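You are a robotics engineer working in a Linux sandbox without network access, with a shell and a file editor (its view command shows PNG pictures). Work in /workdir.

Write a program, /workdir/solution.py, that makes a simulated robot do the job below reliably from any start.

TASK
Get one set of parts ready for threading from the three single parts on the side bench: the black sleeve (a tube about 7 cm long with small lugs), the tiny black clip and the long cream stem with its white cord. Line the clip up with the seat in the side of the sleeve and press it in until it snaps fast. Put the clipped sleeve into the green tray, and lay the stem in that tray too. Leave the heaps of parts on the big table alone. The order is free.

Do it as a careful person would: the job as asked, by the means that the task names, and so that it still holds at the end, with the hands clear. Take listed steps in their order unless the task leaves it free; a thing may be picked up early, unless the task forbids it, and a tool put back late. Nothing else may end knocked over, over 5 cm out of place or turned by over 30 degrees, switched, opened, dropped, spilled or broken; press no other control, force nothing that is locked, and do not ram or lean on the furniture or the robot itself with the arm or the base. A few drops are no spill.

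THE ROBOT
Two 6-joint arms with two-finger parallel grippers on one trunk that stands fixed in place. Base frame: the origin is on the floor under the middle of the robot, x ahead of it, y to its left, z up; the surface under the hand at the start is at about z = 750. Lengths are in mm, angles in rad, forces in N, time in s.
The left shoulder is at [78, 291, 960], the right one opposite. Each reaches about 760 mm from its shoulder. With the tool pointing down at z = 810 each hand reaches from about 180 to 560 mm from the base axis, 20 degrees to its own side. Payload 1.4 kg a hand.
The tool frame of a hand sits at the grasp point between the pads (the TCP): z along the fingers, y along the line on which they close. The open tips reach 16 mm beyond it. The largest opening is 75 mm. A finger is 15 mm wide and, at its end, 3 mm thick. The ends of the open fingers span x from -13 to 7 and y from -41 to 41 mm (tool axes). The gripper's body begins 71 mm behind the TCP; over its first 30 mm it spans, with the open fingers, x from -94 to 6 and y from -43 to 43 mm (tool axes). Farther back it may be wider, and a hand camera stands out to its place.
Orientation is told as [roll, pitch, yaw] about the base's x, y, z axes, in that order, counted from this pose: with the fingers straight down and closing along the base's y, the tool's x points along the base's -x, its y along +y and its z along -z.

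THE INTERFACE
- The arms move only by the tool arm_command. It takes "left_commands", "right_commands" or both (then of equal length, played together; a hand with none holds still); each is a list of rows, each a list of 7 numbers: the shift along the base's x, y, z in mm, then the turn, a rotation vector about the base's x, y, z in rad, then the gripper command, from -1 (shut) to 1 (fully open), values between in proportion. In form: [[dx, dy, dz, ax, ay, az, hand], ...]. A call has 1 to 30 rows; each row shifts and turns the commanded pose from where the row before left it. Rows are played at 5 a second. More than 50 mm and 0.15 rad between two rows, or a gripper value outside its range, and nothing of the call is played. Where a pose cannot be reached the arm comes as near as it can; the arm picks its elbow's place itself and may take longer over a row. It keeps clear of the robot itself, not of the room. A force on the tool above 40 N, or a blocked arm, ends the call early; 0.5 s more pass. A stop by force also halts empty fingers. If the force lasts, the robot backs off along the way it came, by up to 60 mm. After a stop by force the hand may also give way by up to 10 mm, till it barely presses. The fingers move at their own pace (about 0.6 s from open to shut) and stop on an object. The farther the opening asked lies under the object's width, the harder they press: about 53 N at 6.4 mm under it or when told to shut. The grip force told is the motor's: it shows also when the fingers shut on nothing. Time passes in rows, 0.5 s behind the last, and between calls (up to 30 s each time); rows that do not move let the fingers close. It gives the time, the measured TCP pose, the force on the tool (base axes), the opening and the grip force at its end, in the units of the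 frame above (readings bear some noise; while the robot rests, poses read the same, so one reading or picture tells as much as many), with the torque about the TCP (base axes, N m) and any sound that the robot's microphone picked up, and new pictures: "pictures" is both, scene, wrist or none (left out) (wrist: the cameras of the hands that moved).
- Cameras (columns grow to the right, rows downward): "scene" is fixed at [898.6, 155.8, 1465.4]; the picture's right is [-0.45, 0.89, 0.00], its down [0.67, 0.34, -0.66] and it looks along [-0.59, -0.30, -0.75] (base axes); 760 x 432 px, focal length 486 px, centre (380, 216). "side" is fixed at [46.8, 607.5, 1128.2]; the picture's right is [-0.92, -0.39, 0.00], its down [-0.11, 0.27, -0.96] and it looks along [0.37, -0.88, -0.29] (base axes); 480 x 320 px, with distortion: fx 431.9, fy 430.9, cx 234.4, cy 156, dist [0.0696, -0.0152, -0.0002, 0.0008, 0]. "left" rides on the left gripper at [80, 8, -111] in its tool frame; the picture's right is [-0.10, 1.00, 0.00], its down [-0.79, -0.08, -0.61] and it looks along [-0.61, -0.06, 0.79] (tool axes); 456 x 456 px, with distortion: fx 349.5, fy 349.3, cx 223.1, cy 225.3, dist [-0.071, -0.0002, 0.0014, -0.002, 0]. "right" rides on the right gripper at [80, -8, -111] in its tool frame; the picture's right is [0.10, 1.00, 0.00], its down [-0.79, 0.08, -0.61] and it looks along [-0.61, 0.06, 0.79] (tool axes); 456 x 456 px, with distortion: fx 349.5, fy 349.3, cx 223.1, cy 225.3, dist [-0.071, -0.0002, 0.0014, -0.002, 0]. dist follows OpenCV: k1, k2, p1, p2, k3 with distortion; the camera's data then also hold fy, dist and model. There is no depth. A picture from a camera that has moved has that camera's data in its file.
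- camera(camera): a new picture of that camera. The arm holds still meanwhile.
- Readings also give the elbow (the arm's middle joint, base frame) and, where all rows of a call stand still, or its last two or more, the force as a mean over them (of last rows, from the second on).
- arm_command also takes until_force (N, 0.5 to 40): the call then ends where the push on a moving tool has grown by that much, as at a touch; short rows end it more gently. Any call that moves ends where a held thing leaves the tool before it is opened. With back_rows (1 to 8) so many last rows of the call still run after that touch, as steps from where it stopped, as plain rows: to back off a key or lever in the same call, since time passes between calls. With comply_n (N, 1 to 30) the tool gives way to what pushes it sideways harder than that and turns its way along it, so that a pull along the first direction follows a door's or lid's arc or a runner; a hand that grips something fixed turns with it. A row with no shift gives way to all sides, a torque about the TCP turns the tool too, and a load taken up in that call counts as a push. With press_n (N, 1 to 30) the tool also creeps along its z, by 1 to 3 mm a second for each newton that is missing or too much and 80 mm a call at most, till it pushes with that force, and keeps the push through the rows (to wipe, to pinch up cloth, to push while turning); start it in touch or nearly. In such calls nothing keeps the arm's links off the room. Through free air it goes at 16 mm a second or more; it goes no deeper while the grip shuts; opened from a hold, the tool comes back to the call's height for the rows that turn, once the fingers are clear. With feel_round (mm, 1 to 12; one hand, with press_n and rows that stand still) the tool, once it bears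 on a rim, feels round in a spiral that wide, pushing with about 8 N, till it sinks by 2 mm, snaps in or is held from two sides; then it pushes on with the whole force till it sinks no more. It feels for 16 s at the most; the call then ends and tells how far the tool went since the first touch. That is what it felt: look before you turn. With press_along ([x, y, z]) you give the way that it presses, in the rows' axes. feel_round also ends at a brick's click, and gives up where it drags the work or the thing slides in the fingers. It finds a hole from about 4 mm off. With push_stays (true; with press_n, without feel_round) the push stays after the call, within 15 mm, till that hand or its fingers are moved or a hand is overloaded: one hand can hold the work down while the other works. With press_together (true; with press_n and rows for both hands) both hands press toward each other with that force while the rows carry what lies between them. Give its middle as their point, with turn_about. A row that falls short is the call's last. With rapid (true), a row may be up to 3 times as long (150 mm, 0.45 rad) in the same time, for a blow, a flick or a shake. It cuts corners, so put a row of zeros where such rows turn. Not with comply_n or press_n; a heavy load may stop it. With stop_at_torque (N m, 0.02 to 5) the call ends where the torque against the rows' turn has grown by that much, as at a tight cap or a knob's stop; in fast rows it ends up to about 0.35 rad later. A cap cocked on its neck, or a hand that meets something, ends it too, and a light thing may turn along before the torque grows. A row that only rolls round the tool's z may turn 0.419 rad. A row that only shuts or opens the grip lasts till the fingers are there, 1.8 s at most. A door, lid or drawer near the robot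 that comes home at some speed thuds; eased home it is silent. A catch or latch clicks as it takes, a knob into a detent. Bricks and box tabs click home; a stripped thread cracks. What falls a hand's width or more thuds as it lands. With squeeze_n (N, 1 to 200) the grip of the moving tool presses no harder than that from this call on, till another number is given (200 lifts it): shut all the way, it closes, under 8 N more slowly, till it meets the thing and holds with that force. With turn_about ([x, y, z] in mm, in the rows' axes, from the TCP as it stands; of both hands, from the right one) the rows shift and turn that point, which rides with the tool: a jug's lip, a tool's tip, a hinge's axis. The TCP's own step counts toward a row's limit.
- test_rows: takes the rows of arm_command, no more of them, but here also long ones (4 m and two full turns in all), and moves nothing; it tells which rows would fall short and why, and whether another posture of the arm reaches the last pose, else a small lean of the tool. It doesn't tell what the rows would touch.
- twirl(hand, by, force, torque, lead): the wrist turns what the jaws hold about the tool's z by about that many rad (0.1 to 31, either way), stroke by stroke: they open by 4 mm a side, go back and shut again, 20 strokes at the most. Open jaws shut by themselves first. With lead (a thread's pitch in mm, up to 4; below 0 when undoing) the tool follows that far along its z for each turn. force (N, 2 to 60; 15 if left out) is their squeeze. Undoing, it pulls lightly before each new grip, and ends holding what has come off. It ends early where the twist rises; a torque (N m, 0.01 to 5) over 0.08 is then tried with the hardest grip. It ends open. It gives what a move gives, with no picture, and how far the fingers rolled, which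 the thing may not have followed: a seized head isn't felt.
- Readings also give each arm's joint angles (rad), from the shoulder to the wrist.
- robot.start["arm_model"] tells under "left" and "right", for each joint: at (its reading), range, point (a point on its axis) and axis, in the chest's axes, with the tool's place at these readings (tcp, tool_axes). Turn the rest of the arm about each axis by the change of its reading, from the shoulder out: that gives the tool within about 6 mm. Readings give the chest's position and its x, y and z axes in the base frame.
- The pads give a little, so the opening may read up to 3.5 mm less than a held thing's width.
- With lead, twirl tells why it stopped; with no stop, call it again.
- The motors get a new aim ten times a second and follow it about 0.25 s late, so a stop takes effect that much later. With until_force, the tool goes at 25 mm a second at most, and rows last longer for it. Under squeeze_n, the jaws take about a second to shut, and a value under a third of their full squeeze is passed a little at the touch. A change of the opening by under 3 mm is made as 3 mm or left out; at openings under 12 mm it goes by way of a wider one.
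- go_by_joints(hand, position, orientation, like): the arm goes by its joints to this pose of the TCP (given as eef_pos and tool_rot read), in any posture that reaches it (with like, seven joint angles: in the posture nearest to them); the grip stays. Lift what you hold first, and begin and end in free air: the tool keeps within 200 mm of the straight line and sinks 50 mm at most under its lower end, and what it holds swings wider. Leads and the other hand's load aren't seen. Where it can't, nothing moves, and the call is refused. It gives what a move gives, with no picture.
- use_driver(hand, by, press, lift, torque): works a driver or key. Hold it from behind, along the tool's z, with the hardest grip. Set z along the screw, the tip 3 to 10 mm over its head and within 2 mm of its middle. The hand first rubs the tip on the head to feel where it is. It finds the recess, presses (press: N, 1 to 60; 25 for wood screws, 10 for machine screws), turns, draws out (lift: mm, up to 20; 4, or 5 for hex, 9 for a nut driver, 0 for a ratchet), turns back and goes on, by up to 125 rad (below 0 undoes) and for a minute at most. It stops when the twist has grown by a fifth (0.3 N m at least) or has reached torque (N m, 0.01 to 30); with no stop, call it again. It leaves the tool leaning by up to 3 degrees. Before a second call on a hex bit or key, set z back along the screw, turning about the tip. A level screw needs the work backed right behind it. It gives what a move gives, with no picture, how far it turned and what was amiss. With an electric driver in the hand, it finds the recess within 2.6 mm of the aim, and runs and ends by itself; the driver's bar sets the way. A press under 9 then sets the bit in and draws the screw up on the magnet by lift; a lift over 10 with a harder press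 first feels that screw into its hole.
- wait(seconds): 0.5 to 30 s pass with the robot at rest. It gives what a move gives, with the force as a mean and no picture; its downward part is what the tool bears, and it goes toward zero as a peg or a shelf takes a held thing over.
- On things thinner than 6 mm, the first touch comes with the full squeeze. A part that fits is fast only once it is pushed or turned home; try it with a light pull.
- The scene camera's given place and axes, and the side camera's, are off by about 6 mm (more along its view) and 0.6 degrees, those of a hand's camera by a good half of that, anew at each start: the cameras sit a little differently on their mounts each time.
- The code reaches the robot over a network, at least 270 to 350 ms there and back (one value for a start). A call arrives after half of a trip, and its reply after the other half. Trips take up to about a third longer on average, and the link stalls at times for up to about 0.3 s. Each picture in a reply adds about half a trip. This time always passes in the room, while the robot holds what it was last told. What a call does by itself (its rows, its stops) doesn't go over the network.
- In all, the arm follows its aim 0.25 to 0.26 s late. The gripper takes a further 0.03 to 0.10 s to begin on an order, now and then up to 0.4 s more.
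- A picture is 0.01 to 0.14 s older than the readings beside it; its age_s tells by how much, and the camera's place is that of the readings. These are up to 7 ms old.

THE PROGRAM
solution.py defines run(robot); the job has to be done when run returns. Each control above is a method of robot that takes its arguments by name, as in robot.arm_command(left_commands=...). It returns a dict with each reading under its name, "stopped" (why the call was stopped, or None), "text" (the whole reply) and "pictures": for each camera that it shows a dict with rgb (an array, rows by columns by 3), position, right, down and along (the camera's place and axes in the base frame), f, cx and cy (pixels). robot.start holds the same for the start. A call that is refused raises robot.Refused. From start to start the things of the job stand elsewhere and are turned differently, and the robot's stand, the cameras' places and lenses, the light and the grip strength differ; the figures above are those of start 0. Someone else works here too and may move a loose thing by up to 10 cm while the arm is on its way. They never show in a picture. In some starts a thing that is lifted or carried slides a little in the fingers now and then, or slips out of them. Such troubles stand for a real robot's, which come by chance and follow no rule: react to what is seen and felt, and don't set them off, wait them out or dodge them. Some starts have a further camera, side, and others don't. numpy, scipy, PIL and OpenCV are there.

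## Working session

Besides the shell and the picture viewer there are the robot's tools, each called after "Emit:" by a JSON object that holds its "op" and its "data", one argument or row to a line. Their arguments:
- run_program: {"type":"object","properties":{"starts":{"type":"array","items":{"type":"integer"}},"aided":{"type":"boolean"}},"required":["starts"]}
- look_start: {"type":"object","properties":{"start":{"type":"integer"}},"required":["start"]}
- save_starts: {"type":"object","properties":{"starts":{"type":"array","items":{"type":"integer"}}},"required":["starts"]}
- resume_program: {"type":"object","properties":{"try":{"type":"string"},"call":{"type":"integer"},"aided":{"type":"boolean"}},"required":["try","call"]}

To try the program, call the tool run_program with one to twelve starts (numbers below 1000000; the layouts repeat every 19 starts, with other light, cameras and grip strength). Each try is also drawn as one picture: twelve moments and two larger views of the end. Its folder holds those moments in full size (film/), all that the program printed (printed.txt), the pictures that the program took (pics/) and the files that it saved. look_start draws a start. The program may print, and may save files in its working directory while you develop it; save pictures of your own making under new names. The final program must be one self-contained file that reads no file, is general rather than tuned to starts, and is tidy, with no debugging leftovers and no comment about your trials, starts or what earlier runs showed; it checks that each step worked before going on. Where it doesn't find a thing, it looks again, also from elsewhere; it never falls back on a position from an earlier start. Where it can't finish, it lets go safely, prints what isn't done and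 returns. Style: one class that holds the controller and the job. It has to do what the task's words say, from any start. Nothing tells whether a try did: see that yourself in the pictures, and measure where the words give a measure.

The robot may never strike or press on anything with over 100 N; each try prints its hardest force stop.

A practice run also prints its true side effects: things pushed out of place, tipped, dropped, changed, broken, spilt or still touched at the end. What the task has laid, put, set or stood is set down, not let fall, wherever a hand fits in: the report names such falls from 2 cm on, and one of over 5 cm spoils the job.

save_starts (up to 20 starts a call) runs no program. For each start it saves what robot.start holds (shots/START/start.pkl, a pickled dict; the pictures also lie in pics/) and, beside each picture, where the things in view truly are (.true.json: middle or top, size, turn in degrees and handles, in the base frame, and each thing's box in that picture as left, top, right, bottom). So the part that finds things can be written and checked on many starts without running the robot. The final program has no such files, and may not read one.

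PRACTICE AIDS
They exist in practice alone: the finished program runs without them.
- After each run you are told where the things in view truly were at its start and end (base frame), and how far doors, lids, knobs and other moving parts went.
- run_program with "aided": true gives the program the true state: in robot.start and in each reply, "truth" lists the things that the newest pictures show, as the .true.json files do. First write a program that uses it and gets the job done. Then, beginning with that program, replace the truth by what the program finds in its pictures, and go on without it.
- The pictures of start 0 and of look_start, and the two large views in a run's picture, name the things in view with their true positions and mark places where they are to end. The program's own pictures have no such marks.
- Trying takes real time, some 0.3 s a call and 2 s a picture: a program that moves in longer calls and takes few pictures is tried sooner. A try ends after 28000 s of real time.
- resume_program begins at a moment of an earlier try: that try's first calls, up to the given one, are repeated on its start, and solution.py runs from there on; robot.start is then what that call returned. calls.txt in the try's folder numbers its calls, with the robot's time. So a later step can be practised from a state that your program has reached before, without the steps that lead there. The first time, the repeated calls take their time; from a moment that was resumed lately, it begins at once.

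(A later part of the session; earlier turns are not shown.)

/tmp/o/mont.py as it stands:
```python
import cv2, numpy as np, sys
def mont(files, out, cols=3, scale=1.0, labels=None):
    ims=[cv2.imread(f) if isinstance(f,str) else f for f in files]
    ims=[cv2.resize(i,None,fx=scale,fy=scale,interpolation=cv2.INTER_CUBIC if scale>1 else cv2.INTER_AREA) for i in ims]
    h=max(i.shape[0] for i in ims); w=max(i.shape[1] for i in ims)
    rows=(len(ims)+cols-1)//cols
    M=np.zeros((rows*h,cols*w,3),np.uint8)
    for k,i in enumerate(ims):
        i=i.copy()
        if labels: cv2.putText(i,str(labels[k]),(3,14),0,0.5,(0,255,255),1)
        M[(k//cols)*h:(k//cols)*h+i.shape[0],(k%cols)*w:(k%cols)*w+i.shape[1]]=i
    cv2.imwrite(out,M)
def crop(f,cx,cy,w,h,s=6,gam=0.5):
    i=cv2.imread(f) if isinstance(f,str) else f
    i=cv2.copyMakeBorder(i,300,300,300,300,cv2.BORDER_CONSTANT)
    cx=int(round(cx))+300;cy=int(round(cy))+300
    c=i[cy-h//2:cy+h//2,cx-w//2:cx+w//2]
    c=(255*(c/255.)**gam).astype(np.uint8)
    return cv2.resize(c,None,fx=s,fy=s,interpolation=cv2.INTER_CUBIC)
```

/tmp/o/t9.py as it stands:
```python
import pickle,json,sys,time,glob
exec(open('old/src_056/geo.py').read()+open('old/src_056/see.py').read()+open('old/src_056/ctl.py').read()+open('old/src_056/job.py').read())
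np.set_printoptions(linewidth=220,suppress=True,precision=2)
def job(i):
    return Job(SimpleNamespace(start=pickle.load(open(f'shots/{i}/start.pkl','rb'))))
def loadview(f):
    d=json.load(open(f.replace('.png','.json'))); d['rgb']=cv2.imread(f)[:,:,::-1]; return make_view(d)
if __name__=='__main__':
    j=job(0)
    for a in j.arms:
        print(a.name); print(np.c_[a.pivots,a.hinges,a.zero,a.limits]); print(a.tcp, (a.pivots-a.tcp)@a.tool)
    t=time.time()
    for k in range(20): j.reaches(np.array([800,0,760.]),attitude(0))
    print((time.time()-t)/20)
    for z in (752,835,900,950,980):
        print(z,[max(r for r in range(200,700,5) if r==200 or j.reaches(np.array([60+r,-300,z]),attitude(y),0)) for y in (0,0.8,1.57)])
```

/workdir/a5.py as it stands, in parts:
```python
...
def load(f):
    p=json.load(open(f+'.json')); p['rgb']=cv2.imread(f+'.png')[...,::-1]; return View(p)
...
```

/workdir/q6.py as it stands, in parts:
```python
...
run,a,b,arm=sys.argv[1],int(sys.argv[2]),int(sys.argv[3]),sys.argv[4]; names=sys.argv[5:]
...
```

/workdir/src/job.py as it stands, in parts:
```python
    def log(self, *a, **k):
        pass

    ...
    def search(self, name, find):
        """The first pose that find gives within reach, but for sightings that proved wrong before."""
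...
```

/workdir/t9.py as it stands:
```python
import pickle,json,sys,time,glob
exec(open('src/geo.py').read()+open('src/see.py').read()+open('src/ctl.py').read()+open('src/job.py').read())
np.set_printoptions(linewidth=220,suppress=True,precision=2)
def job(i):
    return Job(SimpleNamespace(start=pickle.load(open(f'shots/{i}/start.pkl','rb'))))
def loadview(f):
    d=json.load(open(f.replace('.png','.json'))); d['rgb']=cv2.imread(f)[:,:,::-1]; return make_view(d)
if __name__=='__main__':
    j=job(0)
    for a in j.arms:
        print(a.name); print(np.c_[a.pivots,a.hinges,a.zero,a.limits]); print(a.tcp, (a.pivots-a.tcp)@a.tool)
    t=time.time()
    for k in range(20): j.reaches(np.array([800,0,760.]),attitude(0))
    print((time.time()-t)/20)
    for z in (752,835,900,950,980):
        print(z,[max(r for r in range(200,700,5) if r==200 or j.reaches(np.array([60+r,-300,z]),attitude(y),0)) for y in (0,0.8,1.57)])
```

```bash
cd /workdir && cat runs/078_start318/more.txt | sed -n 18,170p | cut -c1-200
```

```text
[84] r hand [[-1.34  0.46 -2.82] [-0.79 -0.01 -0.98] [-0.59  0.62  2.05]] [0.03 5.04 0.25] [-0.07  0.02  0.14] 0.94
[87] r tray [ 0.  98.5 24.   0.   0. ] [-0.2  0.1 -0.   0.   0.  -0. ] [ -3.7 100.3   0.    0.    0.    0. ]
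[91] r clasp tray 2.6 [ 433.9 -286.3  775.3]
[98] r search tray 0 [ 526.1 -198.2  750.2    0.     0.     1.6]
[98] r left the clip is not fast in the sleeve the sleeve is not in the tray
[99] r search clip 0 [275.8  49.1 752.5   0.    0.   -3. ]
[100] r search sleeve 0 [328.1  61.5 758.4   0.    0.    1.4]
[106] l hand [[ 2.68 -2.94 -0.55] [ 2.56 -2.95 -1.86] [ 3.06 -2.84 -1.03]] [ 3.99 -0.42 -1.15] [-2.12  0.29  1.28] 0.94
[108] l recognise sleeve [328.5  79.  753.8] [  0.4   0.  258.2] 1.89
[110] l recognise clip [276.4  67.7 752.5] [  0.    0.  180.6] 1.55
[114] l recognise clip [278.7  69.7 752.5] [  0.    0.  177.5] 1.89
[117] l track clip [277.3  68.4 752.5] [  0.    0.  177.3] 3.25
[121] l table 751.12
[124] l track clip [276.6  68.7 753.6] [  0.    0.  176.7] 2.22
[124] l pick [-1.5 -1.6 -0. ] [ 0.   0.1 -0.9]
[126] l clasp clip 6.3 [277.7  68.2 752.2]
[128] l in hand -5.40 5.70 1.30 6.3 | true [ 20.8 -49.8  19. ] dy-80 t0,0 S332,80
[130] l recognise sleeve [328.2  78.6 755. ] [  1.1   0.  258.5] 1.80
[131] l in hand -5.40 5.80 1.30 6.3 | true [  9.  -18.5  35. ] dy181 t1,0 S332,80
[134] l track sleeve [328.4  78.4 754.2] [  0.    0.  258.1] 2.25
[134] l seat False [ 3.2  3.4 17.5] 17.47 [ 0.9  1.  -0. ] 1.50 1.00 | true [ 5.5  3.2 26. ] dy180 t2,0 S332,80
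[137] l track sleeve [327.9  78.2 754.8] [ -0.3   0.  258.2] 2.23
[137] l seat False [-1.1 -0.9  4.4] 4.39 [-0.2 -0.1  0.1] 1.50 1.00 | true [ 1.2 -0.8 14. ] dy180 t1,0 S332,80
[140] l track sleeve [327.9  78.1 754.5] [ -0.3   0.  258.2] 2.16
[140] l seat False [-0.6 -0.2  4.5] 4.55 [-0.3 -0.2  0.1] 1.70 1.00 | true [ 2.   0.4 14. ] dy180 t1,0 S332,80
[143] l track sleeve [328.7  76.9 754.9] [ -0.5   0.  256.3] 2.23
[143] l seat True [0.1 0.2 0.4] 0.99 [-0.1  0.1 -1.7] 1.90 1.00 | true [ 1.9  0.5 10. ] dy182 t1,0 S333,79
[146] l after open | true [ 3.4  2.9 11. ] dy183 t0,0 S332,80
[150] l track sleeve [327.8  78.1 754.2] [  0.2   0.  256.2] 2.11
[150] l seat False [ 5.1  7.2 19.8] 19.75 [1.3 1.2 0.1] 1.50 1.00 | true [ 3.4  2.9 11. ] dy183 t0,0 S332,80
[153] l track sleeve [327.9  78.7 754.6] [ -0.2   0.  256.2] 2.08
[153] l seat False [-0.7 -0.1  4.7] 4.69 [-0.1 -0.1  0.1] 2.10 1.00 | true [ 3.4  2.9 11. ] dy183 t0,0 S332,80
[156] l track sleeve [327.4  78.3 754.5] [ -0.3   0.  256.2] 2.14
[156] l seat True [-0.   0.5  0.4] 1.42 [-0.   0.1 -0.1] 3.90 1.00 | true [ 3.2  3.9 10. ] dy183 t1,0 S332,80
[157] l push 6 [ 0.2  0.2 -1.2] [0.1 0.1 9.3]
[158] l push 9 [ 1.3  0.2 -2.9] [-1.6  2.4  9.6]
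[159] l push 12 [-3.7  1.4 -5.2] [-1.9  1.8 11.8]
[161] l after press | true [ 2.9  0.7 10. ] dy179 t90,0 S334,79
[164] l track sleeve [329.7  77.5 754.6] [ -0.4   0.  256.5] 2.16
[164] l seat False [ 2.1  3.3 17.8] 17.81 [0.7 1.2 0.6] 1.60 1.00 | true [ 2.9  0.7 10. ] dy179 t90,0 S334,79
[167] l track sleeve [329.7  77.5 754.7] [ -0.    0.  256.5] 2.16
[167] l seat False [-0.2 -0.1  7. ] 6.95 [0.8 0.  0.3] 2.00 1.00 | true [ 2.9  0.7 10. ] dy179 t90,0 S334,79
[170] l track sleeve [329.4  77.2 754.2] [ -0.1   0.  256.6] 2.15
[170] l seat True [-0.3 -0.4  0.4] 1.48 [ 0.7 -0.1  0.3] 2.50 1.00 | true [2.9 0.7 9. ] dy179 t90,0 S334,79
[171] l push 6 [-0.3 -0.1 -1.2] [-1.2  1.4  8.3]
[172] l push 9 [-0.3 -0.1 -1.8] [-0.3  2.3 11.7]
[173] l push 12 [-0.5 -0.2 -2.8] [-2.8  2.1 14.4]
[174] l push 15 [-0.3  0.2 -3.5] [-1.1  1.4 16.8]
[175] l push 18 [-0.3  0.3 -4.4] [ 0.4  0.4 20.8]
[176] l push 21 [ 0.3  0.  -6.1] [-0.8  1.7 22.9]
[177] l push 24 [ 0.3  0.1 -6.5] [-2.5  1.4 24.7]
[178] l push 27 [-1.3  0.4 -7.7] [-1.1  1.8 28.5]
[180] l after press | true [ 2.2 -0.5 -1. ] dy180 t90,0 S335,79
[180] SETBACK the clip did not snap
[184] l search tray 0 [ 526.  -192.7  750.     0.     0.     1.6]
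[184] l left the clip is not fast in the sleeve the sleeve is not in the tray
[192] l search clip 3 [648.8 380.3 752.5   0.    0.    2.4]
[194] l search sleeve 0 [331.1  60.3 758.4   0.    0.    1.3]
[194] SETBACK neither arm can reach the clip
[197] l search tray 0 [ 526.  -192.7  750.     0.     0.     1.6]
[197] l left the clip is not fast in the sleeve the sleeve is not in the tray
[215] r search sleeve 0 [331.1  60.2 758.4   0.    0.    1.3]
[217] l recognise sleeve [330.9  77.8 754. ] [  1.2   0.  256.7] 1.86
[220] l recognise sleeve [332.8  76.8 755.1] [  0.4   0.  256.8] 1.86
[224] l track sleeve [331.1  77.4 754.7] [ -0.2   0.  256.5] 2.20
[224] l seat False [-1.   3.6 10.6] 10.60 [0.2 0.3 0.1] 1.40 1.00 | true [ 2.2 -0.5 -1. ] dy180 t90,0 S335,79
[227] l track sleeve [330.8  77.1 754.7] [ -0.2   0.  256.5] 2.18
[227] l seat False [-1.2 -0.4  3.6] 3.59 [0.  0.3 0. ] 0.90 1.00 | true [ 2.2 -0.5 -1. ] dy180 t90,0 S335,79
[230] l track sleeve [330.9  77.3 755.1] [ -0.3   0.  256.6] 2.21
[230] l seat True [ 0.  -0.8  0.4] -0.89 [0.2 0.4 0.3] 1.00 1.00 | true [ 2.2 -0.5 -1. ] dy180 t90,0 S335,79
[231] l push 6 [-1.3 -0.2 -2.7] [ 2.7 -1.2  6.9]
[232] l push 9 [-1.7 -0.1 -3.2] [0.2 0.5 9.2]
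[233] l push 12 [-1.8  0.4 -3.4] [-2.3  2.3 12.3]
[234] l push 15 [-2.2 -0.  -3.9] [-1.8  1.5 16.2]
[235] l push 18 [-2.2 -0.1 -4.2] [-1.2  1.1 18.4]
[236] l push 21 [-2.3 -0.2 -4.6] [-1.6  1.9 21.3]
[237] l push 24 [-2.4  0.1 -5.1] [ 1.2 -0.8 24.3]
[238] l push 27 [-4.1  1.3 -6.1] [ 0.5  0.9 27. ]
[240] l after press | true [ 2.2 -0.5 -1. ] dy180 t90,0 S335,79
[243] l track sleeve [331.6  77.2 753.9] [ -0.2   0.  256.6] 2.23
[243] l seat False [ 2.4  6.8 22.2] 22.21 [0.3 1.7 0.6] 1.30 1.00 | true [ 2.2 -0.5 -1. ] dy180 t90,0 S335,79
[246] l track sleeve [330.8  77.  755. ] [ -0.5   0.  256.6] 2.11
[246] l seat False [-0.3 -1.1  4.7] 4.66 [0.  0.1 0.7] 2.40 1.00 | true [ 2.2 -0.5 -1. ] dy180 t90,0 S335,79
[249] l track sleeve [331.   77.2 754.9] [  0.    0.  256.7] 2.20
[249] l seat False [ 1.2 -1.3  3.6] 3.61 [0.3 0.1 0.8] 3.90 1.00 | true [ 2.2 -0.5 -1. ] dy180 t90,0 S335,79
[252] l track sleeve [331.   77.3 754.5] [  0.2   0.  256.6] 2.24
[252] l seat False [-0.3  0.1  7.5] 7.50 [0.4 0.1 0.7] 1.40 1.00 | true [ 2.2 -0.5 -1. ] dy180 t90,0 S335,79
[255] l track sleeve [330.8  77.4 755.1] [ -0.1   0.  256.6] 2.23
[255] l seat True [-0.9 -0.3  0.4] -2.96 [0.3 0.2 0.6] 3.20 1.00 | true [ 2.2 -0.5 -1. ] dy180 t90,0 S335,79
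[256] l push 6 [-0.2  0.1 -1. ] [-3.1  1.2  8.7]
[257] l push 9 [-0.4 -0.2 -1.3] [ 0.7 -0.2 10.8]
[258] l push 12 [-0.6 -0.2 -1.5] [-3.   3.2 14.9]
[259] l push 15 [-0.   0.5 -2.1] [-3.8  2.1 16.3]
[260] l push 18 [-0.1  0.5 -2.5] [-2.5  2.6 20.3]
[261] l push 21 [-0.5  0.4 -2.7] [ 0.1  0.9 23.2]
[262] l push 24 [-1.1  0.4 -3.2] [ 0.4  0.7 24.7]
[263] l push 27 [-2.2  0.7 -4.3] [-1.4  0.7 29.1]
[265] l after press | true [ 2.2 -0.5 -1. ] dy180 t90,0 S335,79
[265] SETBACK the clip did not snap
[269] l search tray 0 [ 525.9 -192.7  749.9    0.     0.     1.6]
[269] l left the clip is not fast in the sleeve the sleeve is not in the tray
[277] l search clip 3 [645.5 375.4 752.5   0.    0.    2.2]
[279] l search sleeve 0 [331.3  60.2 758.4   0.    0.    1.3]
[279] SETBACK neither arm can reach the clip
[283] l search tray 0 [ 525.9 -192.8  750.     0.     0.     1.6]
[283] l left the clip is not fast in the sleeve the sleeve is not in the tray
[300] r search sleeve 0 [331.3  60.1 758.4   0.    0.    1.3]
[306] r hand [[-0.09  0.05 -2.08] [ 0.03  0.03  2.57] [-0.1  -0.1   1.46]] [-0.01  5.08  0.9 ] [ 0.11 -0.01 -0.15] 0.95
[308] r recognise sleeve [331.1 104.6 762.6] [  0.5   0.  258. ] 1.84
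[308] r sleeve plan [-19.6   0.   -6.    0.3   3.1]
[313] r recognise sleeve [331.1 103.9 773.1] [  0.5   0.  257.7] 1.71
[319] r clasp sleeve 18.2 [337.7 127.3 767.2]
[338] r search tray 0 [ 526.  -192.7  750.1    0.     0.     1.6]
[338] r left the clip is not fast in the sleeve the sleeve is not in the tray
[343] l search clip 2 [429.5 -12.1 752.5   0.    0.    0.9]
[345] l search sleeve 0 [298.9 -87.6 758.4   0.    0.    1.6]
[348] l recognise sleeve [299.3 -68.  757.5] [  0.6   0.  270.2] 1.83
[350] l recognise clip [427.8 -12.3 752.5] [ 0.   0.  95.9] 0.26
[350] SETBACK the clip is not where it seemed to be
[354] l search tray 0 [ 526.  -192.6  750.1    0.     0.     1.6]
[354] l left the clip is not fast in the sleeve the sleeve is not in the tray
[372] r search sleeve 0 [299.  -87.4 758.4   0.    0.    1.6]
[374] r recognise sleeve [298.9 -43.9 762.3] [  0.6   0.  271.4] 1.90
[374] r sleeve plan [-19.6   0.   -6.    0.    3.1]
[378] r recognise sleeve [297.2 -42.  763. ] [  0.    0.  271.2] 1.71
[383] r clasp sleeve 18.5 [297.5 -21.8 755. ]
[400] r search tray 0 [ 526.  -192.6  750.     0.     0.     1.6]
[400] r left the clip is not fast in the sleeve the sleeve is not in the tray
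[407] l search clip 3 [650.6 376.8 752.5   0.    0.    2.4]
[409] l search sleeve 0 [297.2 -32.9 758.4   0.    0.   -3.1]
[409] SETBACK neither arm can reach the clip
[412] l search tray 0 [ 526.  -192.7  750.     0.     0.     1.6]
[412] l left the clip is not fast in the sleeve the sleeve is not in the tray
[420] l search clip 3 [646.7 378.3 752.5   0.    0.    2.3]
[422] l search sleeve 0 [297.2 -32.8 758.4   0.    0.   -3.1]
[422] SETBACK neither arm can reach the clip
[425] l search tray 0 [ 526.  -192.6  750.1    0.     0.     1.6]
[425] l left the clip is not fast in the sleeve the sleeve is not in the tray
[443] r search sleeve 0 [297.2 -32.8 758.4   0.    0.   -3.1]
[445] r recognise sleeve [298.7   0.4 761.5] [  0.2   0.  180. ] 1.95
[445] r sleeve plan [-19.6   0.   -6.    0.    3.1]
[449] r recognise sleeve [298.9   0.6 762.4] [  0.3   0.  179.9] 1.74
[454] r clasp sleeve 18.2 [318.8  -0.2 754.9]
[472] r search tray 0 [ 525.9 -192.7  749.9    0.     0.     1.6]
[472] r left the clip is not fast in the sleeve the sleeve is not in the tray
[479] l search clip 3 [648.7 375.7 752.5   0.    0.    2.2]
[481] l search sleeve 0 [ 300.6 -163.   758.4    0.     0.     1.5]
[481] SETBACK neither arm can reach the clip
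[484] l search tray 0 [ 525.9 -192.8  750.     0.     0.     1.6]
[484] l left the clip is not fast in the sleeve the sleeve is not in the tray
[502] r search sleeve 0 [ 300.6 -163.   758.4    0.     0.     1.5]
[508] r hand [[-0.52  0.23 -4.92] [-0.26 -0.08  1.44] [-0.1  -0.31 -2.5 ]] [-0.29  5.17 -1.09] [-0.02  0.    0.03] 0.95
[510] r recognise sleeve [ 304.2 -123.8  761.1] [  0.3   0.  267.7] 1.77
```

View /workdir/runs/078_start318/film.png

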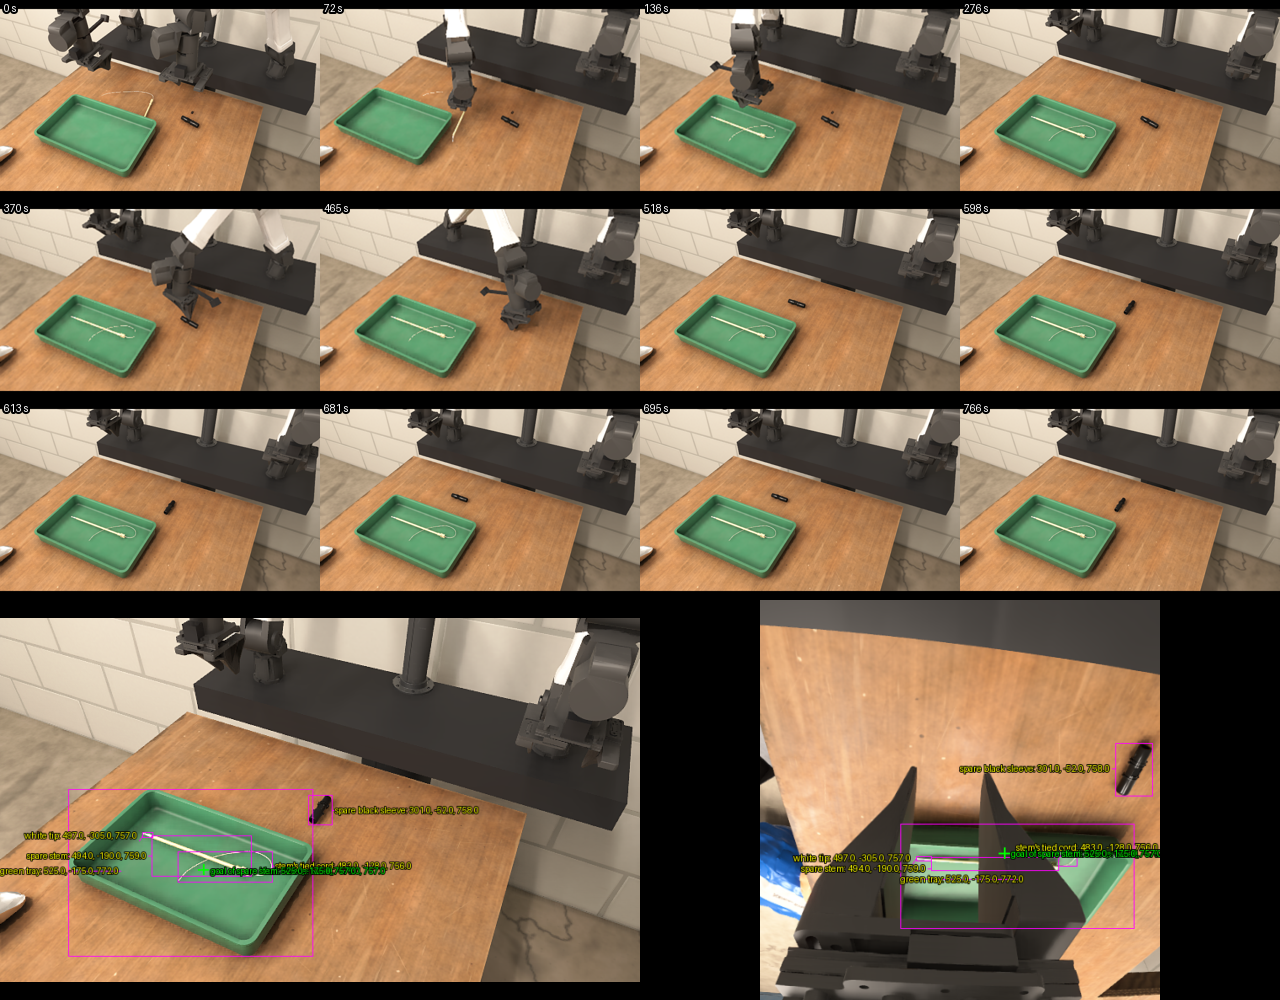

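```bash
cd /workdir && cat > t63.py <<'E'
import glob,re,sys,numpy as np,collections
rows=[]
for d in sorted(glob.glob('runs/0[3-9]*_start*')):
    try: L=open(d+'/more.txt').read().split('\n')
    except: continue
    last=None
    for i,l in enumerate(L):
        m=re.search(r'\| true \[([^\]]*)\] dy(-?\d+) t(\d+),(\d+)',l)
        if ' seat True' in l and m: last=(l,[float(x) for x in m.group(1).split()],int(m.group(3)))
        if ' after open' in l and m and last:
            op=[float(x) for x in m.group(1).split()]
            res=[x for x in L[i:] if ' after press' in x]
            snap=[k for k,x in enumerate(L[i:]) if 'heard: snap' in x]; pr=[k for k,x in enumerate(L[i:]) if ' after press' in x]
            first=bool(snap and pr and snap[0]<pr[0])
            rows.append((d[5:],l.split()[0],l.split()[1],last[1],op,int(m.group(2)),int(m.group(3)),first))
print(len(rows),'first press ok',sum(r[-1] for r in rows))
A=np.array([r[3] for r in rows]);B=np.array([r[4] for r in rows])
print('held y',np.percentile(abs(A[:,1]),[50,90,99,100]),'open y',np.percentile(abs(B[:,1]),[50,90,99,100]))
print('held x',np.percentile(A[:,0],[0,5,50,95,100]),'open x',np.percentile(B[:,0],[0,5,50,95,100]))
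for r in rows:
    if abs(r[4][1])>1.2 or not r[-1] or r[6]>5 or r[4][2]!=10: print(*r)
E
python3 t63.py
```

```text
235 first press ok 232
held y [0.4   0.8   1.166 1.2  ] open y [ 0.3    0.8    1.662 33.   ]
held x [0.8  1.07 2.   2.8  3.2 ] open x [0.  1.1 2.1 2.8 6. ]
044_start129 [166] l [2.8, -0.2, 10.0] [1.4, -0.1, 10.0] 180 0 False
055_start141 [153] l [2.2, -0.6, 10.0] [0.0, 0.0, 11.0] -7 8 True
056_start156 [152] l [1.0, -0.2, 10.0] [3.6, -1.9, 11.0] 179 0 True
065_start210 [191] l [2.0, -1.0, 11.0] [6.0, 33.0, -5.0] 171 90 False
078_start318 [146] l [1.9, 0.5, 10.0] [3.4, 2.9, 11.0] 183 0 False
```

```bash
cd /workdir && cat q6.py lg.py; python3 q6.py 078_start318 140 161 left clip sleeve | cut -c1-220; ls runs/078_start318/pics | grep -E "^(13[0-9]|1[4-7][0-9])" | grep png
```

```text
import pickle,sys
run,a,b,arm=sys.argv[1],int(sys.argv[2]),int(sys.argv[3]),sys.argv[4]; names=sys.argv[5:]
log=pickle.load(open(f'/workdir/runs/{run}/log.pkl','rb'))
for n,(k,kw,o) in enumerate(log[a-1:b],a):
    if k=='camera': print(n,'camera',kw['camera']); continue
    T={t['name'].split()[-1]:t for t in o.get('truth',[])}
    rows=next(v for kk,v in kw.items() if kk.endswith('commands')); s=[round(sum(r[i] for r in rows),1) for i in range(3)]
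    print(n,len(rows),s,o.get(arm+'_eef_pos'),o.get(arm+'_finger_gap'),o.get(arm+'_force'),[(x,T[x]['centre'],T[x].get('yaw'),T[x].get('tilt')) for x in names if x in T])
"""replay helper: views as the job saw them"""
from t9 import *
from mont import mont
def pics(run):
    return sorted(glob.glob(f'runs/{run}/pics/*.png'))
def picat(run,n):
    """picture file of spy call n (1-based)"""
    log=pickle.load(open(f'runs/{run}/log.pkl','rb'))
    k=sum(1 for c in log[:n] if c[0]=='camera')
    return [f for f in pics(run) if not f.split('/')[-1].startswith('000')][k-1]
class Rep(Job):
    pass
def jobat(run,n,arm=None):
    """a Job with the hand calibration as logged up to call n, and the view of that call"""
    import re
    log=pickle.load(open(f'runs/{run}/log.pkl','rb')); i=int(run.split('start')[1])
    st=pickle.load(open(f'shots/{i%19}/start.pkl','rb')); f=picat(run,n)
    d=json.load(open(f.replace('.png','.json'))); d['rgb']=cv2.imread(f)[:,:,::-1]
    cam=log[n-1][1]['camera']
    j=Job(SimpleNamespace(start=st,camera=lambda camera:{'pictures':{cam:d}})); j.state={**st,**([{}]+[c[2] for c in log[:n] if c[0]=='arm_command'])[-1]}
    for l in open(f'runs/{run}/more.txt'):
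        m=re.match(r'\[(\d+)\] (\w) hand (.*)',l)
        if m and int(m[1])<n:
            a=j.arms['lr'.index(m[2])]; v=re.findall(r'\[([^\[\]]*)\]',m[3]); 
            a.tilt=np.radians(np.array(v[-2].split(),float))
            if float(l.split()[-1])>0.6: a.fingers=a.fingers+np.array(v[-1].split(),float)
    if cam=='scene': return j,j.overview()
    j.arm=j.arms[HANDS.index(cam)]
    return j,j.look()
def truthat(run,n):
    T={}
    for k,kw,o in pickle.load(open(f'runs/{run}/log.pkl','rb'))[:n]:
        for t in o.get('truth',[]): T[t['name'].split()[-1]]=t
    return {k:np.r_[t['centre'],0,0,np.radians(t.get('yaw',0))] for k,t in T.items()}
def show(v,masks=(),parts=()):
    im=np.ascontiguousarray((255*(v.rgb/255)**0.7).astype(np.uint8)[:,:,::-1])
    for m,c in zip(masks,((0,0,255),(255,0,0),(0,255,255))):
        cv2.drawContours(im,cv2.findContours(m.astype(np.uint8),cv2.RETR_LIST,cv2.CHAIN_APPROX_NONE)[0],-1,c,1)
    for p,c in zip(parts,((255,0,255),(255,255,0))):
        a,b,bl,n=outline(v,p,4); C=np.vstack(p)
        if len(a):
            for q in project(v,C[a]*(1-bl)+C[b]*bl): cv2.circle(im,tuple(q.round().astype(int).tolist()),1,c,-1)
    return im
140 camera left
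141 3 [4.6, -4.2, 23.7] [328.0, 77.1, 796.7] 6.3 [-0.3, 0.2, -3.0] [('clip', [332.0, 77.0, 783.0], 78.0, 1), ('sleeve', [332.0, 80.0, 758.0], -102.0, 0)]
142 12 [-4.6, 3.8, -29.7] [328.5, 76.0, 781.3] 6.3 [1.5, -0.2, 1.9] [('clip', [333.0, 77.0, 768.0], 78.0, 1), ('sleeve', [333.0, 79.0, 758.0], -104.0, 0)]
143 camera left
144 2 [5.1, -4.9, 14.3] [329.8, 76.2, 785.0] 6.3 [5.2, -4.3, -2.2] [('clip', [333.0, 76.0, 772.0], 78.0, 1), ('sleeve', [332.0, 80.0, 758.0], -104.0, 0)]
145 4 [0.0, 0.0, 0.0] [329.8, 75.4, 785.6] 25.1 [0.8, -0.9, -1.0] [('clip', [334.0, 76.0, 769.0], 79.0, 0), ('sleeve', [332.0, 80.0, 758.0], -104.0, 0)]
146 3 [1.3, -0.6, 16.3] [328.9, 75.5, 800.1] 25.1 [-0.4, 0.8, -2.8] [('clip', [334.0, 76.0, 769.0], 79.0, 0), ('sleeve', [332.0, 80.0, 758.0], -104.0, 0)]
147 4 [0.0, 0.0, 0.0] [329.2, 75.6, 800.1] 2.6 [0.3, -0.3, -2.1] [('clip', [334.0, 76.0, 769.0], 79.0, 0), ('sleeve', [332.0, 80.0, 758.0], -104.0, 0)]
148 3 [0.3, 0.1, 15.0] [330.3, 75.4, 814.5] 2.6 [-1.7, 1.3, -2.4] [('clip', [334.0, 76.0, 769.0], 79.0, 0), ('sleeve', [332.0, 80.0, 758.0], -104.0, 0)]
149 12 [-1.4, 0.1, -22.1] [332.5, 70.7, 803.0] 2.6 [0.3, 0.2, 1.5] [('clip', [334.0, 76.0, 769.0], 79.0, 0), ('sleeve', [332.0, 80.0, 758.0], -104.0, 0)]
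150 camera left
151 3 [3.6, -4.8, 25.6] [331.3, 71.0, 818.1] 2.6 [3.7, -1.9, -2.3] [('clip', [334.0, 76.0, 769.0], 79.0, 0), ('sleeve', [332.0, 80.0, 758.0], -104.0, 0)]
152 12 [-9.4, 11.5, -39.9] [327.4, 78.1, 788.4] 2.6 [1.1, 0.3, 2.1] [('clip', [334.0, 76.0, 769.0], 79.0, 0), ('sleeve', [332.0, 80.0, 758.0], -104.0, 0)]
153 camera left
154 3 [5.5, -4.4, 25.2] [327.8, 77.4, 803.1] 2.6 [0.4, 0.4, -2.6] [('clip', [334.0, 76.0, 769.0], 79.0, 0), ('sleeve', [332.0, 80.0, 758.0], -104.0, 0)]
155 12 [-5.5, 3.9, -31.4] [327.5, 77.6, 785.0] 2.6 [1.5, 0.0, 3.9] [('clip', [335.0, 76.0, 768.0], 79.0, 1), ('sleeve', [332.0, 80.0, 758.0], -104.0, 0)]
156 camera left
157 4 [-6.2, 2.4, -11.1] [327.7, 77.7, 783.8] 2.6 [0.1, 0.1, 9.3] [('clip', [335.0, 75.0, 768.0], 79.0, 3), ('sleeve', [332.0, 80.0, 758.0], -104.0, 0)]
158 2 [-3.2, 1.2, -5.7] [328.7, 77.7, 782.1] 2.6 [-1.6, 2.4, 9.6] [('clip', [337.0, 75.0, 767.0], 79.0, 27), ('sleeve', [334.0, 79.0, 759.0], -103.0, 15)]
159 2 [-3.6, 1.3, -5.6] [323.9, 78.8, 779.8] 2.0 [-1.9, 1.8, 11.8] [('clip', [334.0, 76.0, 766.0], 77.0, 75), ('sleeve', [332.0, 79.0, 758.0], -103.0, 0)]
160 5 [13.0, -4.9, 22.4] [324.9, 79.5, 781.1] 2.3 [1.7, -3.5, 1.3] [('clip', [335.0, 76.0, 768.0], 76.0, 81), ('sleeve', [334.0, 79.0, 758.0], -103.0, 0)]
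161 5 [2.6, -1.8, 34.4] [325.1, 79.2, 806.7] 2.6 [0.2, 0.0, -1.6] [('clip', [334.0, 76.0, 768.0], 76.0, 90), ('sleeve', [334.0, 79.0, 758.0], -103.0, 0)]
134_left.png
137_left.png
145_left.png
150_left.png
152_left.png
153_left.png
157_left.png
160_left.png
164_left.png
167_left.png
175_left.png
178_left.png
```

```bash
cd /workdir && cat > t64.py <<'E'
import glob,re,sys,numpy as np,collections,pickle
rows=[]
for d in sorted(glob.glob('runs/0[4-9]*_start*')):
    try: L=open(d+'/more.txt').read().split('\n')
    except: continue
    for l in L:
        m=re.match(r'\[(\d+)\] (\w) after open',l)
        if not m: continue
        n=int(m[1]); arm={'l':'left','r':'right'}[m[2]]
        try: log=pickle.load(open(d+'/log.pkl','rb'))
        except: continue
        P=lambda k: np.array(log[k-1][2][arm+'_eef_pos'])
        def C(k):
            T={t['name'].split()[-1]:t for t in log[k-1][2].get('truth',[])}
            return np.array(T['clip']['centre'])-T['sleeve']['centre'] if 'clip' in T and 'sleeve' in T else np.full(3,np.nan)
        S=lambda k: np.array(next(v for kk,v in log[k-1][1].items() if kk.endswith('commands')))[:,:3].sum(0)
        if log[n-4][0]!='camera': continue
        rows.append((d[5:],n,arm[0],P(n-2)-P(n-4),P(n-1)-P(n-2),C(n-2)[2]-C(n-4)[2],S(n-2),S(n-5),S(n-4),P(n-5)-P(n-4)))
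np.set_printoptions(precision=1,suppress=True,linewidth=200)
A=np.array([r[3] for r in rows]); B=np.array([r[4] for r in rows]); print(len(rows))
print('hold dz',np.percentile(A[:,2],[0,5,25,50,75,90,95,99,100]),'dxy',np.percentile(np.hypot(*A[:,:2].T),[50,75,90,95,99,100]))
print('open dz',np.percentile(B[:,2],[0,5,25,50,75,90,95,99,100]),'dxy',np.percentile(np.hypot(*B[:,:2].T),[50,75,90,95,99,100]))
print('clip lift',collections.Counter(r[5] for r in rows if np.isfinite(r[5])))
print('hold cmd z',np.percentile([r[6][2] for r in rows],[0,5,25,50,75,95,100]))
for r in sorted(rows,key=lambda r:-r[3][2])[:16]: print(*r)
E
python3 t64.py
```

```text
183
hold dz [0.4 0.7 1.1 1.5 2.  2.8 3.3 3.8 4.9] dxy [0.6 1.  1.5 1.7 2.8 3.8]
open dz [-0.6 -0.2  0.   0.1  0.5  0.9  1.4  2.3  3. ] dxy [0.5 1.  1.4 1.8 2.3 2.5]
clip lift Counter({np.float64(0.0): 89, np.float64(1.0): 64, np.float64(2.0): 22, np.float64(3.0): 6, np.float64(4.0): 2})
hold cmd z [ 8.   9.8 12.1 13.8 15.3 17.  19.4]
065_start182 177 r [1.4 1.  4.9] [ 0.2  0.  -0.1] 4.0 [ 5.4  5.1 15.8] [ 4.6  4.2 28.5] [ -4.6  -4.9 -35.8] [-0.8 -0.2 20. ]
077_start311 173 r [0.4 1.  3.9] [1.2 1.  0.2] 3.0 [ 4.1  5.2 16.1] [ 4.3  5.8 28.7] [ -4.2  -6.3 -36.8] [ 0.1  1.1 20.7]
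044_start130 159 r [1.2 1.1 3.8] [1.  1.  0.7] 3.0 [ 5.   6.8 16.2] [ 4.6  6.  32.2] [ -5.2  -6.9 -32.2] [ 0.2  0.1 16. ]
069_start235 131 r [1.1 0.4 3.8] [-0.1  0.6  0.4] 3.0 [ 4.5  5.6 14.9] [ 3.9  5.5 28.2] [ -4.5  -5.5 -35.5] [ 0.  -0.1 20.6]
078_start318 146 l [1.3 0.2 3.7] [ 0.  -0.8  0.6] 4.0 [ 5.1 -4.9 14.3] [ 4.6 -4.2 23.7] [ -4.6   3.8 -29.7] [-0.5  1.1 15.4]
070_start257 168 r [-0.6  0.9  3.6] [ 0.2 -0.3 -0.2] 2.0 [ 1.2  6.9 15.2] [ 2.6  6.9 26.4] [ -3.   -7.3 -32.8] [ 1.8  0.4 17.6]
044_start129 166 l [ 3.8 -0.5  3.5] [-1.1 -0.3  0.5] 3.0 [ 6.6 -3.8 13.9] [ 5.  -3.3 29.4] [ -4.3   3.2 -29.4] [-2.3  0.6 15.5]
062_start175 147 l [ 1.4 -0.4  3.4] [ 0.4 -0.2 -0.2] 2.0 [ 6.2 -1.6 15. ] [ 6.1 -2.4 29.1] [ -6.3   2.7 -34.3] [ 0.1 -1.1 19.3]
065_start197 143 r [0.7 1.9 3.4] [ 0.4  0.6 -0.1] 2.0 [ 4.   6.5 16.2] [ 4.8  5.  30.2] [ -5.   -5.2 -36.2] [ 1.  -1.3 20. ]
056_start156 152 l [ 2.5 -1.1  3.3] [-0.2  0.  -0.1] 2.0 [ 5.7 -3.4 13.8] [ 5.1 -2.5 28.1] [ -5.2   2.1 -33.9] [-0.5  1.3 20.1]
074_start277 132 r [1.3 1.1 3.3] [-0.3  0.2  0.6] 2.0 [ 4.7  4.5 16.4] [ 2.7  4.2 28.5] [ -2.9  -4.7 -35.6] [-1.8  0.2 19.2]
070_start258 137 r [-0.2  0.3  3.2] [0.4 0.  1.4] 2.0 [ 3.6  4.1 17.7] [ 5.   3.5 31.2] [ -5.3  -3.3 -38.9] [ 1.7 -0.8 21.2]
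074_start276 165 r [-0.1  1.5  3.2] [ 0.9 -0.7 -0.2] 2.0 [ 2.9  6.7 13.5] [ 3.4  5.6 25.1] [ -3.5  -5.2 -32.7] [ 0.6 -1.5 19.2]
044_start127 150 l [ 1.9 -0.6  3. ] [ 0.9 -1.1  1.4] 2.0 [ 5.8 -5.9 12.7] [ 3.3 -3.8 28.2] [ -3.5   3.3 -34.4] [-2.3  2.6 21.7]
062_start171 141 l [ 0.2 -0.2  3. ] [ 1.1 -1.4  0.7] 3.0 [ 4.1 -5.9 15.9] [ 5.3 -5.3 29. ] [ -5.9   5.4 -34.5] [ 1.8  0.5 18.6]
044_start126 236 l [0.3 0.1 2.9] [1.2 0.1 0.6] 2.0 [ 6.5 -1.  14.8] [ 5.1 -1.3 25.5] [ -5.5   1.1 -32.8] [-1.  -0.1 18. ]
```

```bash
cd /workdir && cat > t65.py <<'E'
import glob,re,sys,numpy as np,collections,pickle
rows=[]
for d in sorted(glob.glob('runs/0[4-9]*_start*')):
    try: L=open(d+'/more.txt').read().split('\n')
    except: continue
    for l in L:
        m=re.match(r'\[(\d+)\] (\w) clasp clip',l)
        if not m: continue
        n=int(m[1]); arm={'l':'left','r':'right'}[m[2]]
        try: log=pickle.load(open(d+'/log.pkl','rb'))
        except: continue
        P=lambda k: np.array(log[k-1][2][arm+'_eef_pos'])
        S=lambda k: np.array(next(v for kk,v in log[k-1][1].items() if kk.endswith('commands')))[:,:3].sum(0)
        if log[n-3][0]!='camera': continue
        rows.append((d[5:],n,arm[0],P(n-1)-P(n-3),P(n)-P(n-1),P(n)-P(n-3),S(n-1)))
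np.set_printoptions(precision=1,suppress=True,linewidth=200)
print(len(rows))
for k,nm in ((3,'hold'),(4,'shut'),(5,'both')):
    A=np.array([r[k] for r in rows])
    print(nm,'dz',np.percentile(A[:,2],[0,5,25,50,75,90,95,99,100]),'dxy',np.percentile(np.hypot(*A[:,:2].T),[50,75,90,95,99,100]))
print('hold cmd z',np.percentile([r[6][2] for r in rows],[0,5,25,50,75,95,100]))
E
python3 t65.py; python3 q6.py 065_start210 180 192 left clip sleeve | cut -c1-220; grep -n -B6 -A3 "after open" runs/065_start210/more.txt | head -30 | cut -c1-200
```

```text
226
hold dz [-1.8 -1.  -0.4  0.   0.1  0.3  0.4  0.7  1.2] dxy [0.4 0.7 1.  1.2 1.5 1.9]
shut dz [-1.1 -0.4 -0.2 -0.1  0.   0.1  0.3  0.9  1.3] dxy [0.3 0.6 1.  1.2 1.3 1.9]
both dz [-1.9 -1.  -0.5 -0.2  0.1  0.2  0.3  0.6  1.1] dxy [0.4 0.7 1.1 1.2 1.6 2.1]
hold cmd z [1.9 2.2 2.5 2.8 3.2 4.5 5. ]
180 3 [5.1, -2.6, 23.5] [308.9, 156.9, 814.4] 6.3 [-1.9, 1.5, -2.9] [('clip', [312.0, 158.0, 799.0], -180.0, 2), ('sleeve', [306.0, 159.0, 759.0], 0.0, 42)]
181 12 [-7.3, 2.3, -34.0] [306.5, 155.6, 788.3] 6.3 [0.7, 0.2, 1.6] [('clip', [310.0, 158.0, 773.0], -180.0, 1), ('sleeve', [306.0, 159.0, 759.0], 0.0, 42)]
182 camera left
183 3 [4.9, -3.6, 22.9] [305.7, 156.1, 803.4] 6.3 [-0.2, 0.7, -3.3] [('clip', [309.0, 158.0, 787.0], -180.0, 1), ('sleeve', [306.0, 159.0, 759.0], 0.0, 42)]
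184 12 [-5.3, 3.9, -29.7] [305.9, 156.5, 785.6] 6.3 [-1.0, 0.8, 5.1] [('clip', [309.0, 159.0, 770.0], -180.0, 1), ('sleeve', [306.0, 159.0, 759.0], 0.0, 42)]
185 camera left
186 3 [5.5, -3.5, 26.9] [306.8, 155.8, 801.1] 6.3 [1.2, 1.0, -3.5] [('clip', [310.0, 158.0, 785.0], -180.0, 1), ('sleeve', [306.0, 159.0, 759.0], 0.0, 42)]
187 12 [-6.3, 3.4, -26.9] [304.9, 156.6, 785.2] 6.3 [-1.3, 1.4, 5.0] [('clip', [308.0, 158.0, 770.0], -180.0, 1), ('sleeve', [306.0, 159.0, 759.0], 0.0, 42)]
188 camera left
189 2 [4.4, -2.6, 11.0] [304.7, 156.0, 786.4] 6.3 [-1.5, 1.4, 0.4] [('clip', [308.0, 158.0, 771.0], -180.0, 1), ('sleeve', [306.0, 159.0, 759.0], 0.0, 42)]
190 4 [0.0, 0.0, 0.0] [304.9, 156.4, 786.4] 25.3 [1.3, -0.6, -0.6] [('clip', [312.0, 192.0, 754.0], 171.0, 90), ('sleeve', [306.0, 159.0, 759.0], 0.0, 42)]
191 3 [0.0, -0.2, 13.2] [303.8, 156.6, 797.4] 25.3 [1.2, 0.3, -2.3] [('clip', [312.0, 192.0, 754.0], 171.0, 90), ('sleeve', [306.0, 159.0, 759.0], 0.0, 42)]
192 4 [0.0, 0.0, 0.0] [304.3, 156.1, 798.2] 2.5 [0.9, 1.8, -2.4] [('clip', [312.0, 192.0, 754.0], 171.0, 90), ('sleeve', [306.0, 159.0, 759.0], 0.0, 42)]
60-[182] l seat False [ 0.6 -0.4  5.3] 5.30 [ 0.2  0.1 -0.5] 1.60 1.00 | true [ 4. -1. 14.] dy180 t1,42 S306,159
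61-[185] l track sleeve [302.8 154.8 762.1] [  0.2   0.  359.1] 1.19
62-[185] l seat True [1.3 0.2 0.4] 2.42 [ 0.1 -0.1 -0.7] 5.10 1.00 | true [ 3.  0. 11.] dy180 t1,42 S306,159
63-[188] l track sleeve [302.7 155.1 762.1] [  0.3   0.  358.8] 1.29
64-[188] l seat True [ 0.2 -0.   0.4] 2.03 [ 0.2  0.1 -0.9] 5.00 1.00 | true [ 2. -1. 11.] dy180 t1,42 S306,159
65-  [190] MOVED clip [308.0, 158.0, 771.0] [312.0, 192.0, 754.0]
66:[191] l after open | true [ 6. 33. -5.] dy171 t90,42 S306,159
67-[195] l track sleeve [303.3 155.5 761.7] [  0.2   0.  359.6] 1.25
68-[195] l seat False [ 5.6 -2.3 17.3] 17.26 [ 0.8  0.9 -0.1] 1.30 1.00 | true [ 6. 33. -5.] dy171 t90,42 S306,159
69-[198] l track sleeve [302.5 154.1 762.7] [  0.5   0.  356.9] 1.10
```

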